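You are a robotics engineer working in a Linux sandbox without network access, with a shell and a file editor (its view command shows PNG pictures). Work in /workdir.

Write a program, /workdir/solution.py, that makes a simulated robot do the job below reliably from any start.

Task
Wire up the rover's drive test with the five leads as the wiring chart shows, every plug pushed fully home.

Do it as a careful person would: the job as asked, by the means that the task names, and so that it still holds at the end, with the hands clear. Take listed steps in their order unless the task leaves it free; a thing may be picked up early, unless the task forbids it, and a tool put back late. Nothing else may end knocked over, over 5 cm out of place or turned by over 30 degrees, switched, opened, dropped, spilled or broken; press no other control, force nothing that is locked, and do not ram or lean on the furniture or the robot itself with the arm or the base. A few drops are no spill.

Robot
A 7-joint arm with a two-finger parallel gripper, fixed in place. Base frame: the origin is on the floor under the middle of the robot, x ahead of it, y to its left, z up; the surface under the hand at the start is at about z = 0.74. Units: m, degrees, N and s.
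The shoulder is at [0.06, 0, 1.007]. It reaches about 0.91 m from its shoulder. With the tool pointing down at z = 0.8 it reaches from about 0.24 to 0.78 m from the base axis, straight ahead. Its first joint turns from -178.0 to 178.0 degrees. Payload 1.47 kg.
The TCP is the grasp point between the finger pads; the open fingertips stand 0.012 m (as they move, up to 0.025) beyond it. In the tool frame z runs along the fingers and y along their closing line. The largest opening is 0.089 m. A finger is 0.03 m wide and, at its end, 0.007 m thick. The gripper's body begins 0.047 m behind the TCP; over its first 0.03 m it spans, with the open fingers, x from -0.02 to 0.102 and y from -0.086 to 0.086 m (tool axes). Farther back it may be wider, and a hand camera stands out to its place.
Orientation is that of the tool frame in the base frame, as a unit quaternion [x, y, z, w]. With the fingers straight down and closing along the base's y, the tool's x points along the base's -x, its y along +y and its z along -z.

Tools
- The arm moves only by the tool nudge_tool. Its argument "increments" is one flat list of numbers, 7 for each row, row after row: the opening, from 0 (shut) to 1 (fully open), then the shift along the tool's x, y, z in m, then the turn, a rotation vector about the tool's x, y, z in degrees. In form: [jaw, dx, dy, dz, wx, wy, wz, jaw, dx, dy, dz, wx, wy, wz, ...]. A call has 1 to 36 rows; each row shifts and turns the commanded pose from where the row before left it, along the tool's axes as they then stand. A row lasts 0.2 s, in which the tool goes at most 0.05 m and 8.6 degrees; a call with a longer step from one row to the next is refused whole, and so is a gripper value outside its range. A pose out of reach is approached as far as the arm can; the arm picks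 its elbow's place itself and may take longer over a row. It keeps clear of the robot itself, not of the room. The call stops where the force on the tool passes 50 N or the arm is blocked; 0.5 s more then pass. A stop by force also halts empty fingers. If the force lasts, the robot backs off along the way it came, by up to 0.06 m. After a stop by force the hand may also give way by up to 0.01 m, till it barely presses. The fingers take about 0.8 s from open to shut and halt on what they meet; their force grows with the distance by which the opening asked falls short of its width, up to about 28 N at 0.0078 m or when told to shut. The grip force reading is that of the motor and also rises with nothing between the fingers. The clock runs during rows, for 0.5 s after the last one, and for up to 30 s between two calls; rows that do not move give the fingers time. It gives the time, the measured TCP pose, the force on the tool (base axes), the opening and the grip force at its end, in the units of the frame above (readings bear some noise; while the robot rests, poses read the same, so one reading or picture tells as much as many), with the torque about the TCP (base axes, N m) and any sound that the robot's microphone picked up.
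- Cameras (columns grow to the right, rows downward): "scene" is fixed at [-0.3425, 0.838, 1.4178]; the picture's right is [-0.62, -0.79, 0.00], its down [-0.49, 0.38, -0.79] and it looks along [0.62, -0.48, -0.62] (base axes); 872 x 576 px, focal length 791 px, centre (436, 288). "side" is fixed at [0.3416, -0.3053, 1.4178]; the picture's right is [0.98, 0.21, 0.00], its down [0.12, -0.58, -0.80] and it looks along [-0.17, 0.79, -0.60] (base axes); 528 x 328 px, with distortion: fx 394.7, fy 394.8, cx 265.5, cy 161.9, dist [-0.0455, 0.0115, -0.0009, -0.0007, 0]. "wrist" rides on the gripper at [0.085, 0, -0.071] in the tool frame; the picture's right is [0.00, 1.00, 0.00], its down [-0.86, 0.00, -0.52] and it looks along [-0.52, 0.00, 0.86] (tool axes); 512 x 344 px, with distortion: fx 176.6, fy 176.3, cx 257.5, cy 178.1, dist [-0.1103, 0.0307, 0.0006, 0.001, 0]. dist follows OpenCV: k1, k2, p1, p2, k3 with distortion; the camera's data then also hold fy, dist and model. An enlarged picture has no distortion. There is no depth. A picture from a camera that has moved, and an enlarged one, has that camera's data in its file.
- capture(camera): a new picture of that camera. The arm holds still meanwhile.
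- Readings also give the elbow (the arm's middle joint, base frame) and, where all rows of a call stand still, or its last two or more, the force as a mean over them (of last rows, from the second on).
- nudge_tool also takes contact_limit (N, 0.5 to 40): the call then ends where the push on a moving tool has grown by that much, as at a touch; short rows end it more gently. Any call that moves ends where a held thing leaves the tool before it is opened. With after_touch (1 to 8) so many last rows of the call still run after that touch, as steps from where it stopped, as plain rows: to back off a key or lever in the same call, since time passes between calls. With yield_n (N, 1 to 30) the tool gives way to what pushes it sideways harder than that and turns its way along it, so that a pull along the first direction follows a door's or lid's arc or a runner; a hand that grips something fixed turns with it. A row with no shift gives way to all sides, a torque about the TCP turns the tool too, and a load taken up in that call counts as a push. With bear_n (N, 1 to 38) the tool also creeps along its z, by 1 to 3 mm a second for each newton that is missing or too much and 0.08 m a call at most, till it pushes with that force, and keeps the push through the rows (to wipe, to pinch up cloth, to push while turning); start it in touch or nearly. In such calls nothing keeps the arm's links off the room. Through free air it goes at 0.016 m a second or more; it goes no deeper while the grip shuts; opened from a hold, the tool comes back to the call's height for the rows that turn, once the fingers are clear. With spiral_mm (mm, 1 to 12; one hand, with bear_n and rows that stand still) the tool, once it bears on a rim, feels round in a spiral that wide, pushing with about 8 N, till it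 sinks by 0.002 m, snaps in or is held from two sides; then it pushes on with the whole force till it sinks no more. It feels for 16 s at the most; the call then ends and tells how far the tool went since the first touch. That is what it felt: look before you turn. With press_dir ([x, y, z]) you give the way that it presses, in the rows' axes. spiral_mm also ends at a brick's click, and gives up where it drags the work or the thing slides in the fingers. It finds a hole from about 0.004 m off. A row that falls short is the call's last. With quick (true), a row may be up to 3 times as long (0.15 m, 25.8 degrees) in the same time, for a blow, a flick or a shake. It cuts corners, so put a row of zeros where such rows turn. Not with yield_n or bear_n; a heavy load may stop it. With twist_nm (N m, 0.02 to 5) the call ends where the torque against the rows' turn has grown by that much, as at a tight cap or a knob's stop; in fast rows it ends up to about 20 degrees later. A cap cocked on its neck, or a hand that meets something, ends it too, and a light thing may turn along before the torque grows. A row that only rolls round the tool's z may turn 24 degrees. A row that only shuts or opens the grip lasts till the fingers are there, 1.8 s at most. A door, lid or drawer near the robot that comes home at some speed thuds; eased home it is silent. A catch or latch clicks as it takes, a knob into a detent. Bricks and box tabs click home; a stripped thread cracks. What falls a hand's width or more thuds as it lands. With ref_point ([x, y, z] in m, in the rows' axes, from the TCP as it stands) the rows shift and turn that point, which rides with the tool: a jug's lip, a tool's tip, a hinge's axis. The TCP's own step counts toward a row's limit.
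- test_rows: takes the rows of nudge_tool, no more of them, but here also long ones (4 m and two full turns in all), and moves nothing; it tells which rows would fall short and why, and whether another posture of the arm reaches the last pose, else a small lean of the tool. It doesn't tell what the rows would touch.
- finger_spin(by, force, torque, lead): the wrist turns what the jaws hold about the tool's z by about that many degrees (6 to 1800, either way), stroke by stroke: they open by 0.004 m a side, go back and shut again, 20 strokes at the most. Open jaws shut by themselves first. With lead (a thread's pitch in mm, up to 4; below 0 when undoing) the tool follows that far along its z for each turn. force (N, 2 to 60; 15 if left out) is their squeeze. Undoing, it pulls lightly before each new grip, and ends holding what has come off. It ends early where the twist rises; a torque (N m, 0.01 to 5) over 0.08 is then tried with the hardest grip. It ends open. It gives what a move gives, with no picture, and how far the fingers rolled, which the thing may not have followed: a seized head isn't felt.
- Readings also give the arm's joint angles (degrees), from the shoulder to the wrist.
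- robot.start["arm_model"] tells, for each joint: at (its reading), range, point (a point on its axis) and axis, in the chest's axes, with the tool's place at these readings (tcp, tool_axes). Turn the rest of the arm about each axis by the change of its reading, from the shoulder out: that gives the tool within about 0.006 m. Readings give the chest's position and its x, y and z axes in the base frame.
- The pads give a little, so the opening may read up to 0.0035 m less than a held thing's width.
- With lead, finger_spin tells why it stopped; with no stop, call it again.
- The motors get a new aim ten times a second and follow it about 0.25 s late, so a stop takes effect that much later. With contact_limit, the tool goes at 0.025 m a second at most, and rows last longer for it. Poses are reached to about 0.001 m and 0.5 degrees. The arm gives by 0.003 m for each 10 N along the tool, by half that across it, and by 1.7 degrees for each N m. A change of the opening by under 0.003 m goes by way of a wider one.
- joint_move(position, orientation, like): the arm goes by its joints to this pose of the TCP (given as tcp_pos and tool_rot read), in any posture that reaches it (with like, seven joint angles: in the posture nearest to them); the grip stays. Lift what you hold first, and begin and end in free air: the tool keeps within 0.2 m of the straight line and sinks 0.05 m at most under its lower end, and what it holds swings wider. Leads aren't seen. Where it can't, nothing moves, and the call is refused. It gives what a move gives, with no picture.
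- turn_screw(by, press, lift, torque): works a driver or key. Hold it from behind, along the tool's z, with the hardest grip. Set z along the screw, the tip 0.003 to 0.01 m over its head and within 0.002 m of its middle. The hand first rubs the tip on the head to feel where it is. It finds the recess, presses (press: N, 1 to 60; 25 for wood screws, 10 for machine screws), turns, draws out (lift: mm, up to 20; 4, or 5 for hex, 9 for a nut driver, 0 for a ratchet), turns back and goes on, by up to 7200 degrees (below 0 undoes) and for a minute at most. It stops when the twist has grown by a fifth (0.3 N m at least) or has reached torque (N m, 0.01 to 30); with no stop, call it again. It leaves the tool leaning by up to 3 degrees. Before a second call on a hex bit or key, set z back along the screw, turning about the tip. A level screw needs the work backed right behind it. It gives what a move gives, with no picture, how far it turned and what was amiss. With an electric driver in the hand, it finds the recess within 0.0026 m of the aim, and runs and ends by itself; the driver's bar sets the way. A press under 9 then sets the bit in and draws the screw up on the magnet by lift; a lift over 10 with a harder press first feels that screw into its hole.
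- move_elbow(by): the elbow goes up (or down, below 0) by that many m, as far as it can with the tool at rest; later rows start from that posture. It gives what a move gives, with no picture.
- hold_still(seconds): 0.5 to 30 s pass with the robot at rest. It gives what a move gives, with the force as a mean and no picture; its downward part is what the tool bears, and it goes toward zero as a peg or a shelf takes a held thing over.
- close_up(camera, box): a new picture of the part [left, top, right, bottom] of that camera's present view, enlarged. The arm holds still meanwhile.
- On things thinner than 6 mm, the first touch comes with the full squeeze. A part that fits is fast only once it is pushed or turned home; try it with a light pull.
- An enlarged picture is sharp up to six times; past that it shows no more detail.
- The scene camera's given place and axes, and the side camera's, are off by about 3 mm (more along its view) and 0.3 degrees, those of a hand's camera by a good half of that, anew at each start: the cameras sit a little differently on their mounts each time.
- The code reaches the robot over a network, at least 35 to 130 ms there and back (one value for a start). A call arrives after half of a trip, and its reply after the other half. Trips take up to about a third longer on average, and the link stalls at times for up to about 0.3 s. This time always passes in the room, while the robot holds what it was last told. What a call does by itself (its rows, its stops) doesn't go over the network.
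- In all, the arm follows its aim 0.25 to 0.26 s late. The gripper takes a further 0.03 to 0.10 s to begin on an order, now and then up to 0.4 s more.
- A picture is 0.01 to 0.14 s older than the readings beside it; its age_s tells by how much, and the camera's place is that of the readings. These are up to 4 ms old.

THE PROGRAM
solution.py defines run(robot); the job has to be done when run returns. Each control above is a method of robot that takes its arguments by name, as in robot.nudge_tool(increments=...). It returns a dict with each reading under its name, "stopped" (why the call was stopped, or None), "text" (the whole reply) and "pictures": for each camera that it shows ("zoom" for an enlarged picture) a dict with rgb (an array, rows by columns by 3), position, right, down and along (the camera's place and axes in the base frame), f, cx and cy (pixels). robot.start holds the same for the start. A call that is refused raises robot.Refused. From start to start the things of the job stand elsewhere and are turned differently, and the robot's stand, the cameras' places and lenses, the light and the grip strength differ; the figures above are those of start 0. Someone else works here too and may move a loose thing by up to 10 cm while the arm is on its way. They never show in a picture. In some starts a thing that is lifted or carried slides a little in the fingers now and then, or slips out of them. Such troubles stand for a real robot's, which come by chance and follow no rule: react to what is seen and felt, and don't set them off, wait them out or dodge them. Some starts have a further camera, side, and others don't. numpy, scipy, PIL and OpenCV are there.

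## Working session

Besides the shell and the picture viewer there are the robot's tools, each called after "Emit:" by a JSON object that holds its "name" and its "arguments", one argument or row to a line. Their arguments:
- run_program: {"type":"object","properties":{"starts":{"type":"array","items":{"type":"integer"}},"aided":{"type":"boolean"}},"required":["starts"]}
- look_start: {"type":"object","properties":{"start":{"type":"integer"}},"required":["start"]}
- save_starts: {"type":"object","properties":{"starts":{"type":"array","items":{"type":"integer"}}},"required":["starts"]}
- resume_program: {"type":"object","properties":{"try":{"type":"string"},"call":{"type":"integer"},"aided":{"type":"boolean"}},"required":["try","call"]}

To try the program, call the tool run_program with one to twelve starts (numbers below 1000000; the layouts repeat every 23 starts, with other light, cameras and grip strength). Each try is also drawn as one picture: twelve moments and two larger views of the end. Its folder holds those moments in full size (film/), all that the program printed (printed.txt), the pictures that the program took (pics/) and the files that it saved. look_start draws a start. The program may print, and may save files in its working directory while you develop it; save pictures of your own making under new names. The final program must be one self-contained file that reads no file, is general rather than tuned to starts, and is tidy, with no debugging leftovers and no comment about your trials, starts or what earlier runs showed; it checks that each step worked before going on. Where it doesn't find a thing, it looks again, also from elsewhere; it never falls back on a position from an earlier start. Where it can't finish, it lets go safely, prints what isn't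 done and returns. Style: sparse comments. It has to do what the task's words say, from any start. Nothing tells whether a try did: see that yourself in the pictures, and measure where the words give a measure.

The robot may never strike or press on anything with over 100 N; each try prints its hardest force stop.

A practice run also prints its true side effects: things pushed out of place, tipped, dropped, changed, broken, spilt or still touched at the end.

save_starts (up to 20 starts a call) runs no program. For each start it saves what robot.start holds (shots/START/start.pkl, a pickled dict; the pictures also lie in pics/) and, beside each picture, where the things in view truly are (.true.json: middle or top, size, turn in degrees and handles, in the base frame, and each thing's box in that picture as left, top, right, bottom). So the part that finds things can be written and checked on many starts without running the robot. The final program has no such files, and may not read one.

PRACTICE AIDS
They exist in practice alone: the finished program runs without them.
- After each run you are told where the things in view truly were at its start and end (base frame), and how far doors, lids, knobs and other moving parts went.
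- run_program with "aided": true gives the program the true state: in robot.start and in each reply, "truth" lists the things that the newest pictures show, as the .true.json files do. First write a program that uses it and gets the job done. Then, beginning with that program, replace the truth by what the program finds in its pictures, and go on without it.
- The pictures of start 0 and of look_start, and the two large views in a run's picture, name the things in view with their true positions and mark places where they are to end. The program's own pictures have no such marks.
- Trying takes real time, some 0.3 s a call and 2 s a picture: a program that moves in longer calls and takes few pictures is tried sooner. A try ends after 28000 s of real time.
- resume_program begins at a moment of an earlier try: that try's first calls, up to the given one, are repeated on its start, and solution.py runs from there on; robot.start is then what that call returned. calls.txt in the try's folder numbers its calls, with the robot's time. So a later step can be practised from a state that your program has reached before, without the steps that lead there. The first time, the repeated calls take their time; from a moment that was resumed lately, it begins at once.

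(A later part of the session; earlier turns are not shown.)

```bash
cd /workdir && cat see.py plates.py plugs.py
```

```text
def chroma(rgb, blur=0.7):
    """Log ratios red/green and blue/green, and log brightness."""
    g = np.log(cv2.GaussianBlur(rgb.astype(np.float32), (0, 0), blur) + 6.0)
    return g[..., 0] - g[..., 1], g[..., 2] - g[..., 1], g[..., 1]


def bench_tint(rgb):
    """The chroma of the bench top in a picture: the reference for all other colours."""
    rg, bg, lum = (m[::2, ::2] for m in chroma(rgb))
    tan = (rg > 0.02) & (rg < 0.35) & (bg - rg < -0.3) & (bg > -0.55) & (lum > 4.2)
    if tan.mean() < 0.03:
        return None
    return np.array([np.median(m[tan]) for m in (rg, bg, lum)])


def lookup(img, uv, outside=0.0):
    shape = uv.shape[:-1]
    flat = np.clip(uv.reshape(-1, 2), -9, 9999).astype(np.float32)
    pad = np.zeros((-len(flat) % 1024, 2), np.float32)
    grid = np.concatenate([flat, pad]).reshape(-1, 1024, 2)
    out = cv2.remap(img, grid, None, cv2.INTER_LINEAR, borderMode=cv2.BORDER_CONSTANT, borderValue=[outside] * 3)
    return out.reshape(-1, *img.shape[2:])[:len(flat)].reshape(*shape, *img.shape[2:])


def frame_axes(angle):
    """Columns: ahead, left, up."""
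    return Rot.from_euler("z", angle).as_matrix()


def locate_row(views):
    """Rough place and heading of the controller's front, from the colours of the row of units."""
    pattern = [("green", a, s, z) for a, z in ((0.004, 0.012), (0.008, 0.048)) for s in np.linspace(-0.08, 0.08, 7)]
    pattern += [("navy", a, s, z) for a, z in ((0.004, 0.012), (0.008, 0.048)) for s in np.linspace(-0.23, -0.13, 5)]
    pattern += [("black", 0.02, s, 0.045) for s in (0.145, 0.17, 0.195)]
    pattern += [("bench", -0.018, s, 0.0) for s in np.linspace(-0.3, 0.25, 8)]
    pattern += [("bench", -0.15, s, 0.0) for s in np.linspace(-0.3, 0.25, 4)]
    weights = {"green": 0.3, "navy": 0.25, "black": 0.1, "bench": 0.35}
    maps = []
    for v in views:
        tint = bench_tint(v.rgb)
        tint = (0.16, -0.28, 4.8) if tint is None else tint
        rg, bg, lum = (m - t for m, t in zip(chroma(v.rgb), tint))
        maps.append({"green": (rg < -0.36) & (bg < 0.26) & (bg > -0.3) & (lum < 0.0),
                     "navy": (rg < -0.17) & (bg > 0.28) & (bg - rg > 0.52) & (lum < -0.3),
                     "black": (lum < -0.7) & (bg > 0.0) & (rg > -0.25),
                     "bench": (np.abs(rg) < 0.1) & (np.abs(bg) < 0.1) & (lum > -0.6)})

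    def best(xs, ys, angles):
        X, Y = np.meshgrid(xs, ys)
        layers = {}
        pad = 0.36
        gx, gy = (np.arange(t[0] - pad, t[-1] + pad, 0.004) for t in (xs, ys))
        for kind, _, _, z in pattern:
            if (kind, z) not in layers:
                P = np.dstack([*np.meshgrid(gx, gy), np.full((len(gy), len(gx)), TABLE + z)])
                hit = sum(lookup(m[kind].astype(np.float32), v.project(P)) for v, m in zip(views, maps))
                layers[kind, z] = cv2.GaussianBlur(hit / len(views), (0, 0), 0.8)
        found = []
        for angle in angles:
            A, hits = frame_axes(angle), {}
            for kind, a, s, z in pattern:
                d = A @ [a, s, 0]
                at = np.dstack([X + d[0] - gx[0], Y + d[1] - gy[0]]) / 0.004
                hits.setdefault(kind, []).append(lookup(layers[kind, z], at))
            score = np.prod([np.mean(hits[k], 0) ** w for k, w in weights.items()], 0)
            i = np.unravel_index(np.argmax(score), score.shape)
            found.append((score[i], X[i], Y[i], angle))
        return max(found)

    _, x, y, angle = best(np.arange(-0.4, 0.9, 0.012), np.arange(-0.9, 0.9, 0.012), np.radians(np.arange(-120, 121, 5)))
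    near = np.arange(-0.04, 0.041, 0.002)
    score, x, y, angle = best(x + near, y + near, angle + np.radians(np.arange(-7, 7.1, 0.5)))
    return score, np.array([x, y, TABLE]), angle


def rectify(view, origin, u, v, us, vs):
    """The picture laid on the plane through origin along u (columns) and v (rows)."""
    P = origin + us[None, :, None] * u + vs[:, None, None] * v
    uv = view.project(P).astype(np.float32)
    h, w = view.rgb.shape[:2]
    seen = (uv[..., 0] > 1) & (uv[..., 0] < w - 2) & (uv[..., 1] > 1) & (uv[..., 1] < h - 2)
    seen &= (P - view.c) @ view.R[:, 2] > 0.01
    return cv2.remap(view.rgb, uv, None, cv2.INTER_CUBIC, borderMode=cv2.BORDER_REPLICATE), seen


def edge_offsets(profiles):
    """Where each row of samples falls most steeply, in samples from its middle, and how steeply."""
    g = profiles[:, :-1] - profiles[:, 1:]
    k = g.argmax(1)
    w = np.clip(g - 0.4 * g.max(1, keepdims=True), 0, None) * (np.abs(np.arange(g.shape[1]) - k[:, None]) <= 6)
    return (w @ np.arange(g.shape[1])) / (w.sum(1) + 1e-9) + 0.5 - g.shape[1] / 2, g.max(1)


def find_plates(view, origin, angle):
    """Socket plates on the units' fronts: kind of hole, and the four corners as directions in the camera."""
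    A, res = frame_axes(angle), 0.0002
    mid = (view.c - origin) @ A[:, 1]
    ss, zs = mid + np.arange(-0.2, 0.2, res), np.arange(-0.01, 0.07, res)
    img, seen = rectify(view, origin, A[:, 1], UP, ss, zs)
    grey = cv2.GaussianBlur(img.astype(np.float32).mean(2), (0, 0), 1.0)
    boxes = []
    for level in 30 * 1.12 ** np.arange(16):
        outlines, tree = cv2.findContours(((grey > level) & seen).astype(np.uint8), cv2.RETR_CCOMP, cv2.CHAIN_APPROX_NONE)
        for i, c in enumerate(outlines):
            x, y, w, h = cv2.boundingRect(c)
            if tree[0, i, 3] >= 0 or tree[0, i, 2] < 0 or not (0.022 < w * res < 0.031 and 0.016 < h * res < 0.024):
                continue
            if cv2.contourArea(c) > 0.85 * w * h and seen[max(y - 6, 0):y + h + 6, max(x - 6, 0):x + w + 6].all():
                if all(abs(x - b[0]) > 30 for b in boxes):
                    boxes.append((x, y, w, h))
    plates = []
    for x, y, w, h in boxes:
        centre, lines, rough = np.array([x + (w - 1) / 2, y + (h - 1) / 2]), [], 0
        for n, reach, span in (((1, 0), w, h), ((0, 1), h, w), ((-1, 0), w, h), ((0, -1), h, w)):
            n = np.array(n, float)
            t = np.array([-n[1], n[0]])
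            along = np.arange(-span / 2 + 18, span / 2 - 18)
            at = centre + along[:, None, None] * t + (reach / 2 - 2 + np.arange(-12, 13))[None, :, None] * n
            off = edge_offsets(lookup(grey, at))[0] + reach / 2 - 2
            slope, dist = np.polyfit(along, off, 1)
            rough = max(rough, np.std(off - dist - slope * along))
            lines.append((n - slope * t, dist))
        if rough > 1.0:
            continue
        corners = np.array([centre + np.linalg.solve([a[0], b[0]], [a[1], b[1]]) for a, b in zip(lines, lines[1:] + lines[:1])])
        P = origin + (ss[0] + corners[:, :1] * res) * A[:, 1] + (zs[0] + corners[:, 1:] * res) * UP
        inner = grey[y + 12:y + h - 12, x + 15:x + w - 15]
        dark = inner < 0.5 * (np.percentile(inner, 85) + np.percentile(inner, 3))
        rows, cols = np.nonzero(dark)
        wide, high = (np.subtract(*np.percentile(k, [99, 1])) * res for k in (cols, rows))
        solid = dark[:, int(cols.mean()) - 1:int(cols.mean()) + 2].mean(1).sum() * res
        kind = "power" if wide < 0.008 else "motor" if solid < 0.002 else "net" if high > 0.007 else "data"
        q = (P - view.c) @ view.R
        plates.append({"kind": kind, "rays": q / np.linalg.norm(q, axis=1, keepdims=True), "view": view,
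                       "at": (P.mean(0) - origin) @ A, "hole": (wide, high), "size": np.abs(corners[0] - corners[2]) * res})
    return plates


def group_plates(sightings):
    groups = []
    for s in sorted(sightings, key=lambda s: -s["at"][1]):
        if groups and groups[-1][-1]["at"][1] - s["at"][1] < 0.018:
            groups[-1].append(s)
        else:
            groups.append([s])
    return groups


def fit_row(groups, origin, angle):
    """The plane of the plates, their places in it and the hand camera's mounting error, from all sightings."""
    signs = np.array([[1, 1], [-1, 1], [-1, -1], [1, -1]]) / 2

    def misses(x):
        A = frame_axes(angle + x[6] * 0.001)
        out = [x[:6] / np.repeat([1.7, 3.0], 3) * 0.5]
        for left, group in zip(x[10:], groups):
            corners = origin + np.column_stack([np.full(4, x[7]), left + signs[:, 0] * x[8], SOCKET_HEIGHT * 1000 + signs[:, 1] * x[9]]) @ A.T * 0.001
            for s in group:
                c, R = corrected(s["view"], x[:6] * 0.001)
                out.append(np.cross((corners - c) @ R, s["rays"]).ravel() * 1000)
        return np.concatenate(out)

    start = np.r_[np.zeros(8), 28, 19, [g[0]["at"][1] * 1000 for g in groups]]
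    fit = least_squares(misses, start, loss="soft_l1", f_scale=0.5)
    x = fit.x * 0.001
    return origin + frame_axes(angle + x[6])[:, 0] * x[7], angle + x[6], x[10:], x[:6], fit.fun[6:].std()


# Plug axes: x toward the tip, y across the width, origin in the middle of the body.
BODY = {"motor": (0.028, 0.017, 0.013), "power": (0.028, 0.013, 0.013), "data": (0.028, 0.017, 0.013), "net": (0.028, 0.016, 0.013)}
TIP = {"motor": (0.010, 0.0115, 0.0035), "power": (0.010, 0.005, 0.005), "data": (0.009, 0.012, 0.0046), "net": (0.013, 0.012, 0.008)}
BOOT = (0.010, 0.00445, 0.0029)
BEVEL = 0.002
SIGNS = np.array([[x, y, z] for x in (-1, 1) for y in (-1, 1) for z in (-1, 1)], float)


def ramp(x, zero, one):
    return np.clip((x - zero) / (one - zero), 0, 1)


def lead_colours(rgb, tint):
    """For each kind of lead, how much each pixel has its colour."""
    rg, bg, lum = chroma(rgb)
    rg, bg = rg - tint[0], bg - tint[1]
    bench = (np.abs(rg) < 0.06) & (np.abs(bg) < 0.06)
    lum = lum - (np.median(lum[bench]) if bench.mean() > 0.05 else tint[2] - 0.2)
    return {"motor": ramp(-bg, 0.25, 0.55) * ramp(rg, 0.5, 0.35) * ramp(lum, -1.9, -1.5),
            "power": ramp(rg, 0.25, 0.55) * ramp(bg, -0.45, -0.25),
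            "data": ramp(bg - rg, 0.07, 0.17) * ramp(bg - rg, 0.62, 0.47) * ramp(lum, -1.2, -0.8),
            "net": ramp(bg - rg, 0.55, 0.9) * ramp(bg, 0.3, 0.5) * ramp(lum, -2.0, -1.6)}


def cone(x0, x1, r0, r1):
    a = np.linspace(0, 2 * math.pi, 12, endpoint=False)
    return np.concatenate([np.column_stack([np.full(12, x), r * np.cos(a), r * np.sin(a)]) for x, r in ((x0, r0), (x1, r1))])


class Plug:
    def __init__(self, kind, p, R, score=0.0):
        self.kind, self.p, self.R, self.score = kind, np.array(p, float), R, score
        self.half = np.array(BODY[kind]) / 2
        self.heading = math.atan2(R[1, 0], R[0, 0])

    def world(self, local):
        return self.p + np.asarray(local) @ self.R.T

    def parts(self):
        """Corner points of the body, the boot and the tip."""
        back, tip = -self.half[0], np.array(TIP[self.kind]) / 2
        return [self.world(v) for v in (SIGNS * self.half, cone(back, back - BOOT[0], *BOOT[1:]), SIGNS * tip + [tip[0] - back, 0, 0])]

    def outline(self, view):
        """Points on the coloured outline as this view has it, in plug axes, with the outward way at each."""
        eye = (view.c - self.p) @ self.R
        core = SIGNS * (self.half - BEVEL - 0.0001)
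        ring = cv2.convexHull(view.project(self.world(core)).astype(np.float32), returnPoints=False).ravel()
        back = np.array([-self.half[0], 0, 0])
        edges = [(core[i], core[j], BEVEL, BEVEL, core[i]) for i, j in zip(ring, np.roll(ring, 1))]
        edges += [(back, back - [BOOT[0], 0, 0], *BOOT[1:], s * np.cross([1, 0, 0], back - eye)) for s in (-1, 1)]
        hulls = [cv2.convexHull(view.project(v).astype(np.float32)) for v in self.parts()]
        tail = self.world(cone(back[0] - BOOT[0], back[0] - BOOT[0] - 0.02, 0.0025, 0.004))
        hulls.append(cv2.convexHull(view.project(tail).astype(np.float32)))
        tip_shows = self.kind in ("motor", "data") or eye[0] > self.half[0]
        margin = 0.0008 * view.K[0, 0] / np.linalg.norm(eye)
        points, ways = [], []
        for k, (a, b, r0, r1, outward) in enumerate(edges):
            n = unit(np.cross(b - a, a - eye))
            n = n if n @ outward > 0 else -n
            hiders = [0] if k >= len(ring) else [1, 3] + [2] * int(tip_shows)
            seen_length = np.linalg.norm(np.cross(b - a, unit(a - eye)))
            for t in np.linspace(0.08, 0.92, max(2, int(seen_length / 0.0009))):
                q = a + (b - a) * t + n * (r0 + (r1 - r0) * t)
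                uv = tuple(float(v) for v in view.project(self.world(q)))
                if all(cv2.pointPolygonTest(hulls[i], uv, True) < -margin for i in hiders):
                    points.append(q)
                    ways.append(n)
        return np.array(points), np.array(ways)


def spot_plugs(view, tint, origin, angle, ahead, left, kinds=BODY, hidden=()):
    """Plugs lying on the bench within the given ranges of the row's axes, by matching their outlines."""
    A, res, level = frame_axes(angle), 0.0007, 0.007
    xs, ys = np.arange(*ahead, res), np.arange(*left, res)
    corner = origin + A @ [xs[0], ys[0], level]
    uv = view.project(corner + (xs - xs[0])[None, :, None] * A[:, 0] + (ys - ys[0])[:, None, None] * A[:, 1]).astype(np.float32)

    def flat(points):
        rays = points - view.c
        return ((view.c + rays * ((corner[2] - view.c[2]) / rays[:, 2:]) - corner) @ A)[:, :2] / res

    colours, found, reach = lead_colours(view.rgb, tint), [], 60
    for kind in kinds:
        mask = cv2.remap(colours[kind], uv, None, cv2.INTER_LINEAR)
        for other in hidden:
            if other.kind == kind:
                paint(mask, flat(other.world(SIGNS * (other.half + 0.003))), 0)
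        thick = cv2.distanceTransform(np.pad(mask > 0.5, 1).astype(np.uint8), cv2.DIST_L2, 5)[1:-1, 1:-1]
        padded = np.pad(mask, reach + 14)
        for _ in range(8):
            y, x = np.unravel_index(thick.argmax(), thick.shape)
            if thick[y, x] * res < 0.0042:
                break
            best = (-9, 0, 0, 0)
            for yaw in np.radians(np.arange(0, 360, 8)):
                plug = Plug(kind, corner + A @ [x * res, y * res, 0], frame_axes(yaw))
                body, boot, _ = plug.parts()
                tail = plug.world(cone(-plug.half[0] - BOOT[0], -plug.half[0] - BOOT[0] - 0.007, 0.002, 0.002))
                layers = np.zeros((2, 2 * reach + 1, 2 * reach + 1), np.float32)
                for layer, part in ((0, body), (1, boot), (1, tail)):
                    paint(layers[layer], flat(part) - [x - reach, y - reach], 1)
                whole = layers.max(0)
                rim = cv2.dilate(whole, np.ones((13, 13))) - cv2.dilate(whole, np.ones((3, 3)))
                stem = whole - layers[0]
                kernel = 0.7 * layers[0] / layers[0].sum() + 0.3 * stem / (stem.sum() + 1) - rim / rim.sum()
                match = cv2.matchTemplate(padded[y:y + 2 * reach + 29, x:x + 2 * reach + 29], kernel, cv2.TM_CCORR)
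                j, i = np.unravel_index(match.argmax(), match.shape)
                best = max(best, (match[j, i], x + i - 14, y + j - 14, yaw))
            plug = Plug(kind, corner + A @ [best[1] * res, best[2] * res, 0], frame_axes(best[3]), best[0])
            cv2.circle(thick, (int(x), int(y)), 12, 0, -1)
            if plug.score > 0.5:
                paint(thick, flat(plug.world(SIGNS * (plug.half + 0.003))), 0)
                found.append(plug)
    return distinct(found)


def distinct(plugs):
    kept = []
    for plug in sorted(plugs, key=lambda plug: -plug.score):
        if all(k.kind != plug.kind or np.linalg.norm(k.p - plug.p) > (0.012 if plug.score > 0.72 else 0.025) for k in kept):
            kept.append(plug)
    return kept


def paint(img, points, value):
    hull = cv2.convexHull(np.clip(points, -9999, 9999).astype(np.float32))
    cv2.fillConvexPoly(img, np.round(hull * 8).astype(np.int32), value, shift=3)


def outline_matches(plug, view, colour, reach):
    """The picture's edge near each outline point: the points, edge pixels, edge normals and the share found."""
    points, ways = plug.outline(view)
    uv = view.project(plug.world(points))
    n = view.project(plug.world(points + ways * 0.001)) - uv
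    scale = np.linalg.norm(n, axis=1)
    n /= scale[:, None]
    steps = np.arange(-int(reach * 2000 * np.median(scale)) - 8, int(reach * 2000 * np.median(scale)) + 9) * 0.5
    rows = lookup(colour, uv[:, None] + steps[None, :, None] * n[:, None], np.nan)
    total = np.cumsum(np.nan_to_num(rows, nan=0.5), 1)
    fall = (2 * total[:, 6:-6] - total[:, :-12] - total[:, 12:]) / 6
    k = (fall * (1 - 0.35 * np.abs(steps[6:-6]) / steps[-1])).argmax(1)
    good = (fall[np.arange(len(k)), k] > 0.45) & ~np.isnan(rows).any(1)
    edge = uv + (steps[6:-6][k] + 0.25)[:, None] * n
    across = lookup(view.rgb.astype(np.float32), edge[:, None] + np.arange(-3, 3.1, 0.5)[None, :, None] * n[:, None])
    step = across[:, :2].mean(1) - across[:, -2:].mean(1)
    share = ((across - across[:, -2:].mean(1, keepdims=True)) * step[:, None]).sum(2) / ((step ** 2).sum(1, keepdims=True) + 1)
    edge += ((np.clip(share, 0, 1).sum(1) - 6.5) * 0.5)[:, None] * n
    return points[good], edge[good], n[good] / scale[good, None], len(points)


def fit_plug(plug, views, tint, prior, reaches=(0.004, 0.003, 0.002, 0.001, 0.001)):
    """Moves a plug till its outline fits in all views; its score is the share of the outline that was met."""
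    colours = [lead_colours(v.rgb, tint)[plug.kind] for v in views]

    def moved(x):
        return Plug(plug.kind, plug.p + x[:3] * 0.001, Rot.from_rotvec(x[3:], degrees=True).as_matrix() @ plug.R)

    def gaps(trial):
        return np.concatenate([((v.project(trial.world(q)) - e) * n).sum(1) for v, (q, e, n, _) in zip(views, matches)])

    for reach in reaches:
        matches = [outline_matches(plug, v, c, reach) for v, c in zip(views, colours)]
        if min(len(m[0]) for m in matches) < 12:
            return Plug(plug.kind, plug.p, plug.R, 0.0)
        x, soft = np.zeros(6), reach * 200
        for _ in range(3):
            weight = 1 / (0.4 * np.sqrt(1 + (gaps(moved(x)) / soft) ** 2))
            x = least_squares(lambda x: np.r_[gaps(moved(x)) * weight, prior(moved(x))], x, method="lm", max_nfev=30).x
        plug = moved(x)
    plug.score = (np.abs(gaps(plug)) < 0.5).sum() / sum(m[3] for m in matches)
    plug.spread = np.median(np.abs(gaps(plug)))
    return plug


def on_bench(plug):
    """A weak pull toward lying level on the bench."""
    lowest = plug.parts()[0][:, 2].min() - TABLE
    return np.array([lowest / 0.002, plug.R[2, 0] / 0.15, plug.R[2, 1] * plug.R[2, 2] / 0.15])
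```

```bash
cd /workdir && cat grip.py plan.py
```

```text
FINGER_REACH, FINGER_HALF = 0.0253, 0.015
# Half the hand's width beyond its opening, by the height over the fingertips.
HAND_PROFILE = ([0, 0.021, 0.022, 0.034, 0.035, 0.047, 0.048], [0.007, 0.007, 0.015, 0.015, 0.022, 0.022, 0.038])


class Grip:
    """A hold across a plug's body: lean, how far the fingers reach past its middle and stay over its underside, room at each side."""

    def __init__(self, plug, lean, front=0.0112, sole=0.0012, room=(0.005, 0.005)):
        lean = max(lean + math.degrees(math.asin(plug.R[2, 0])), 2.0)
        s, c = math.sin(math.radians(lean)), math.cos(math.radians(lean))
        self.plug, self.R, self.slant = plug, tool_axes(plug.heading, lean), s / c
        self.width = 2 * plug.half[1:] @ np.abs(self.R[:, 1] @ plug.R[:, 1:])
        self.gap = self.width + sum(room)
        self.p = plug.p + frame_axes(plug.heading) @ [front - FINGER_REACH * s - FINGER_HALF * c, (room[0] - room[1]) / 2, 0]
        self.p[2] = max(TABLE, plug.p[2] - plug.half[2]) + sole + FINGER_REACH * c + FINGER_HALF * s
        self.sweep = None

    def meets(self, points, margin=0.001, shift=0.0, gap=None):
        """Which points lie between the fingers or in the hand's way as it comes straight down."""
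        x, y, z = ((points - self.p - shift) @ self.R).T
        up = FINGER_REACH - z
        half = (self.gap if gap is None else gap) / 2 + np.interp(up, *HAND_PROFILE)
        within = (x > -FINGER_HALF - up * self.slant - margin) & (x < FINGER_HALF + margin + 0.1 * (up > 0.065))
        return (up > -0.0003) & within & (np.abs(y) < half + margin)


def clutter(plug, views, tint):
    """Points round a plug at which the views agree that the core of some other part of a lead is."""
    grid = np.mgrid[-0.045:0.06:0.001, -0.05:0.05:0.001, 0.002:0.044:0.001].reshape(3, -1).T
    points = [*plug.p[:2], TABLE] + grid @ frame_axes(plug.heading).T
    shown, possible = np.zeros((len(points), 4), int), np.ones((len(points), 4), bool)
    same, top = np.array([kind == plug.kind for kind in BODY]), plug.parts()[0][:, 2].max()
    for view in views:
        pixel = np.linalg.norm(plug.p - view.c) / view.K[0, 0]
        own = np.zeros(view.rgb.shape[:2], np.uint8)
        for part in plug.parts():
            paint(own, view.project(part), 1)
        own = cv2.distanceTransform(1 - own, cv2.DIST_L2, 3) * pixel < 0.0015
        dark = view.rgb.max(2) < 0.36 * math.exp(tint[2])
        dark = cv2.dilate(cv2.morphologyEx(dark.astype(np.uint8), cv2.MORPH_OPEN, np.ones((7, 7))), np.ones((7, 7)))
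        cores = [cv2.distanceTransform((m > 0.45).astype(np.uint8), cv2.DIST_L2, 3) * pixel > 0.0011 for m in lead_colours(view.rgb, tint).values()]
        uv = view.project(points)
        inside, hidden = lookup(own.astype(np.float32), uv) > 0.5, lookup(dark.astype(np.float32), uv, 1.0) > 0.5
        masked = inside[:, None] & (same | (points[:, 2:] < top))
        seen = (lookup(np.dstack(cores).astype(np.float32), uv) > 0.4) & ~masked
        possible &= seen | masked | hidden[:, None]
        shown += seen
        keep = possible.any(1)
        points, possible, shown = points[keep], possible[keep], shown[keep]
    points = points[(possible & (shown >= 2)).any(1)]
    local = (points - plug.p) @ frame_axes(plug.heading)
    return points[(np.abs(local[:, 1]) > plug.half[1] + 0.001) | (points[:, 2] > top - 0.002)]


def best_grip(plug, lean, soft, hard):
    """The hold that meets nothing hard and the least that is soft; raised cables in its way are swept aside. None if there is none."""
    raised, choices = soft[:, 2] > max(TABLE + 0.0095, plug.p[2]), []
    for front, dislike in ((0.0112, 0), (0.007, 8), (0.002, 20)):
        for sole, weak in ((0.0012, 0), (0.0048, 6)):
            for room in itertools.product((0.005, 0.0022), repeat=2):
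                grip = Grip(plug, lean, front, sole, room)
                met = grip.meets(soft, 0.0015)
                low, high = (met & ~raised).sum(), (met & raised).sum()
                if low < 40 and not grip.meets(hard).any():
                    choices.append((low + min(4 * high, 40) + dislike + weak + 1000 * (0.01 - sum(room)), len(choices), grip, front, high))
    for *_, grip, front, high in sorted(choices):
        if high < 10:
            return grip
        grip.sweep = sweep_in(plug, front, soft, hard)
        if grip.sweep:
            return grip
    return None


def sweep_in(plug, front, soft, hard):
    """The shut hand just over the plug, and the shortest shift from which it can get there, pushing cables back or aside."""
    over = Grip(plug, 0, front, plug.parts()[0][:, 2].max() + 0.0008 - max(TABLE, plug.p[2] - plug.half[2]))
    for distance in np.arange(0, 0.05, 0.002):
        for way in np.radians([0, 45, -45, 90, -90]):
            shift = frame_axes(plug.heading + way)[:, 0] * distance
            if over.meets(soft, 0.003, shift, 0.0).sum() < 3 and not any(over.meets(hard, 0.002, shift * t, 0.0).any() for t in (0.5, 1)):
                return over, shift
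    return None


def slip(before, after, held):
    """How far the held plug's rear end has moved between two like pictures of the fingers."""
    def edges(view):
        grey = cv2.GaussianBlur(np.log(view.rgb.astype(np.float32).max(2) + 20), (0, 0), 1.2)
        return np.tanh(np.dstack([cv2.Sobel(grey, cv2.CV_32F, 1, 0), cv2.Sobel(grey, cv2.CV_32F, 0, 1)]) * 6)

    rear = before.tool_p + held.world(SIGNS * [0.008, 0.005, 0.004] + [-0.019, 0, 0.001]) @ before.tool_R.T
    x, y, w, h = cv2.boundingRect(np.clip(before.project(rear), 0, np.subtract(before.rgb.shape[1::-1], 1)).astype(np.float32))
    match = cv2.matchTemplate(edges(after), edges(before)[y:y + h, x:x + w], cv2.TM_CCORR_NORMED)
    row, column = np.unravel_index(match.argmax(), match.shape)
    moved = math.hypot(column - x, row - y) * np.linalg.norm(rear.mean(0) - before.c) / before.K[0, 0]
    return moved if match.max() > 0.5 else math.inf


SOCKETS = [("LEFT motor", "motor"), ("BATTERY OUT", "power"), ("BATTERY CHARGE", "power"), ("CONTROLLER A", "motor"),
           ("CONTROLLER POWER", "power"), ("CONTROLLER DATA", "data"), ("CONTROLLER B", "motor"), ("COMPUTER DATA 1", "data"),
           ("COMPUTER DATA 2", "data"), ("COMPUTER NET", "net"), ("RIGHT motor", "motor"), ("SCANNER NET", "net")]
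CHART = [(0, 3), (1, 4), (5, 8), (9, 11), (6, 10)]
CABLE, LINKS = 0.338, 17


def drape(held, other, way, before=None, slides=False):
    """A springy U-shaped cable on the bench from a held plug to another, which may slide: its points, and that plug."""
    step = CABLE / LINKS
    rest = np.clip((0.1 - np.abs(np.linspace(-CABLE / 2, CABLE / 2, LINKS + 1))) / step + 0.5, 0, 1)
    rest *= way * math.pi / rest.sum()
    sums = np.tril(np.ones((LINKS + 1, LINKS + 1)))
    arms = np.vstack([sums[:-1] * step, np.r_[np.full(LINKS, step), 0.012], np.r_[np.full(LINKS, step), 0.036]])
    start = held.world([-0.024, 0, 0])[:2]
    goal = np.vstack([np.zeros((LINKS, 2)) if before is None else before, other.world([[-0.012, 0, 0], [0.012, 0, 0]])[:, :2]])
    friction = np.r_[np.full(LINKS, 0 if before is None else 0.05), np.full(2, 1 if slides else 300)]
    bends = rest.copy()
    for _ in range(12):
        angles = held.heading + math.pi + sums @ bends
        points = start + arms @ np.column_stack([np.cos(angles), np.sin(angles)])
        weights = np.tile(friction / np.maximum(np.linalg.norm(points - goal, axis=1), 0.006), 2)
        J = np.vstack([(arms * -np.sin(angles)) @ sums, (arms * np.cos(angles)) @ sums])
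        change = np.linalg.solve(np.eye(LINKS + 1) * 1.5 + J.T @ (J * weights[:, None]), rest - bends + J.T @ (weights * (goal - points).T.ravel()))
        bends += change / max(1, np.abs(sums @ change).max() / 0.5)
    if slides:
        other = Plug(other.kind, [*points[-2:].mean(0), other.p[2]], frame_axes(angles[-1]))
    return np.vstack([start, points[:-2]]), other


class Lead:
    """A lead as it lies or will lie; its ends are listed from left to right."""

    def __init__(self, plugs, seated, handled, cable=None):
        self.plugs, self.seated, self.handled = plugs, seated, handled
        self.cable = drape(*plugs, 1)[0] if cable is None else cable
        fine = np.linspace(0, LINKS, 4 * LINKS + 1)
        line = np.column_stack([np.interp(fine, np.arange(LINKS + 1), c) for c in self.cable.T])
        self.halves = []
        for plug, fixed, half in zip(plugs, seated, (line[:2 * LINKS + 1], line[:2 * LINKS - 1:-1])):
            body = plug.world(np.linspace(-0.018, 0.016, 6)[:, None] * [1, 0, 0])[:, :2]
            harm = np.r_[np.full(6, 4.0 if fixed else 2.0), np.full(len(half), 1.0 if handled else 0.2)]
            harm[6:12] *= 3 if fixed else 1
            self.halves.append((np.vstack([body, half]), np.r_[np.full(6, 0.008 if fixed else 0.0), np.full(len(half), 0.002 if handled else 0)], harm))

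    def moved(self, end, pose, seats):
        """The lead after one plug has been carried to a pose."""
        order = 1 if end == 0 else -1
        cable, other = drape(pose, self.plugs[1 - end], order, self.cable[::order][1:], not self.seated[1 - end])
        if not seats:
            cable, pose = drape(other, pose, -order, cable[::-1][1:], True)
            cable = cable[::-1]
        return Lead([pose, other][::order], [seats, self.seated[1 - end]][::order], True, cable[::order])

    def hinders(self, plug, ends=(0, 1)):
        """How much this lead is in the way of fingers that take the plug."""
        points, radius, harm = (np.concatenate(v) for v in zip(*(self.halves[e] for e in ends)))
        local = (points - plug.p[:2]) @ frame_axes(plug.heading)[:2, :2]
        outside = np.abs(local + [0.004, 0]) - [0.015, 0.019]
        gap = np.linalg.norm(np.maximum(outside, 0), axis=1) + np.minimum(outside.max(1), 0) - radius
        return (harm * ramp(gap, 0.012, -0.006)).max()


class Planner:
    """Finds the order, and any plug to lay aside first, with which the fewest plugs are covered or crowded at their turn."""

    def __init__(self, leads, seats, awkward, trouble):
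        self.seats, self.awkward, self.trouble = seats, awkward, trouble
        self.pairs, self.stages = list(leads), [self.futures(pair, lead) for pair, lead in leads.items()]
        self.cache = {}

    def futures(self, pair, lead):
        """The lead with none, the left, the right and both of its plugs seated."""
        half = [lead if lead.seated[e] else lead.moved(e, self.seats[pair[e]], True) for e in (0, 1)]
        return [lead, *half, half[0] if half[0].seated[1] else half[0].moved(1, self.seats[pair[1]], True)]

    def hindrance(self, lead, end, other, socket):
        key = lead, end, other
        if key not in self.cache:
            plug = lead.plugs[end]
            self.cache[key] = other.hinders(plug) if other is not lead else lead.hinders(plug, [1 - end]) + self.awkward(plug, socket)
        return self.cache[key]

    def order(self, stages):
        """The least total hindrance, and the socket to begin with for it."""
        states = np.arange(4 ** len(stages))
        stage_of = [states >> 2 * k & 3 for k in range(len(stages))]
        costs = np.zeros((2 * len(stages), len(states)))
        for i in range(len(costs)):
            k, end = divmod(i, 2)
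            for own in (0, 2 - end):
                lead, socket = stages[k][own], self.pairs[k][end]
                if not lead.seated[end]:
                    total = self.hindrance(lead, end, lead, socket) + sum(
                        np.array([self.hindrance(lead, end, other, socket) for other in stages[n]])[stage_of[n]] for n in range(len(stages)) if n != k)
                    half_done = sum(s in (1, 2) for s in (own,)) * -0.02
                    costs[i] = np.where(stage_of[k] == own, total + half_done, costs[i])
            costs[i, states >> i & 1 == 1] = np.inf
        start = sum(stages[i // 2][0].seated[i % 2] << i for i in range(len(costs)))
        sockets = np.ravel(self.pairs)
        costs[:, start] += [self.trouble.get(s, 0) for s in sockets]
        after = states | 1 << np.arange(len(costs))[:, None]
        rest = np.zeros(len(states))
        for _ in costs:
            rest[:-1] = (costs + rest[after]).min(0)[:-1] * 0.98
        return rest[start], int(sockets[(costs + rest[after])[:, start].argmin()])

    def next_move(self, spots):
        """The socket whose plug goes next, and a pose to lay it at instead of seating it, or None."""
        cost, socket = self.order(self.stages)
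        best = cost, socket, None
        for k, (pair, (lead, *_)) in enumerate(zip(self.pairs, self.stages)):
            others = [stages[0] for n, stages in enumerate(self.stages) if n != k]
            for end in (0, 1):
                if lead.seated[end]:
                    continue
                taking = 0.4 + self.trouble.get(pair[end], 0) + lead.hinders(lead.plugs[end], [1 - end]) + sum(o.hinders(lead.plugs[end]) for o in others)
                for pose in spots(lead.plugs[end], lead.plugs[1 - end]):
                    price = taking + sum(o.hinders(pose) for o in others)
                    if price < best[0]:
                        stages = list(self.stages)
                        stages[k] = self.futures(pair, lead.moved(end, pose, False))
                        best = min(best, (price + self.order(stages)[0], pair[end], pose), key=lambda b: b[0])
        return best
```

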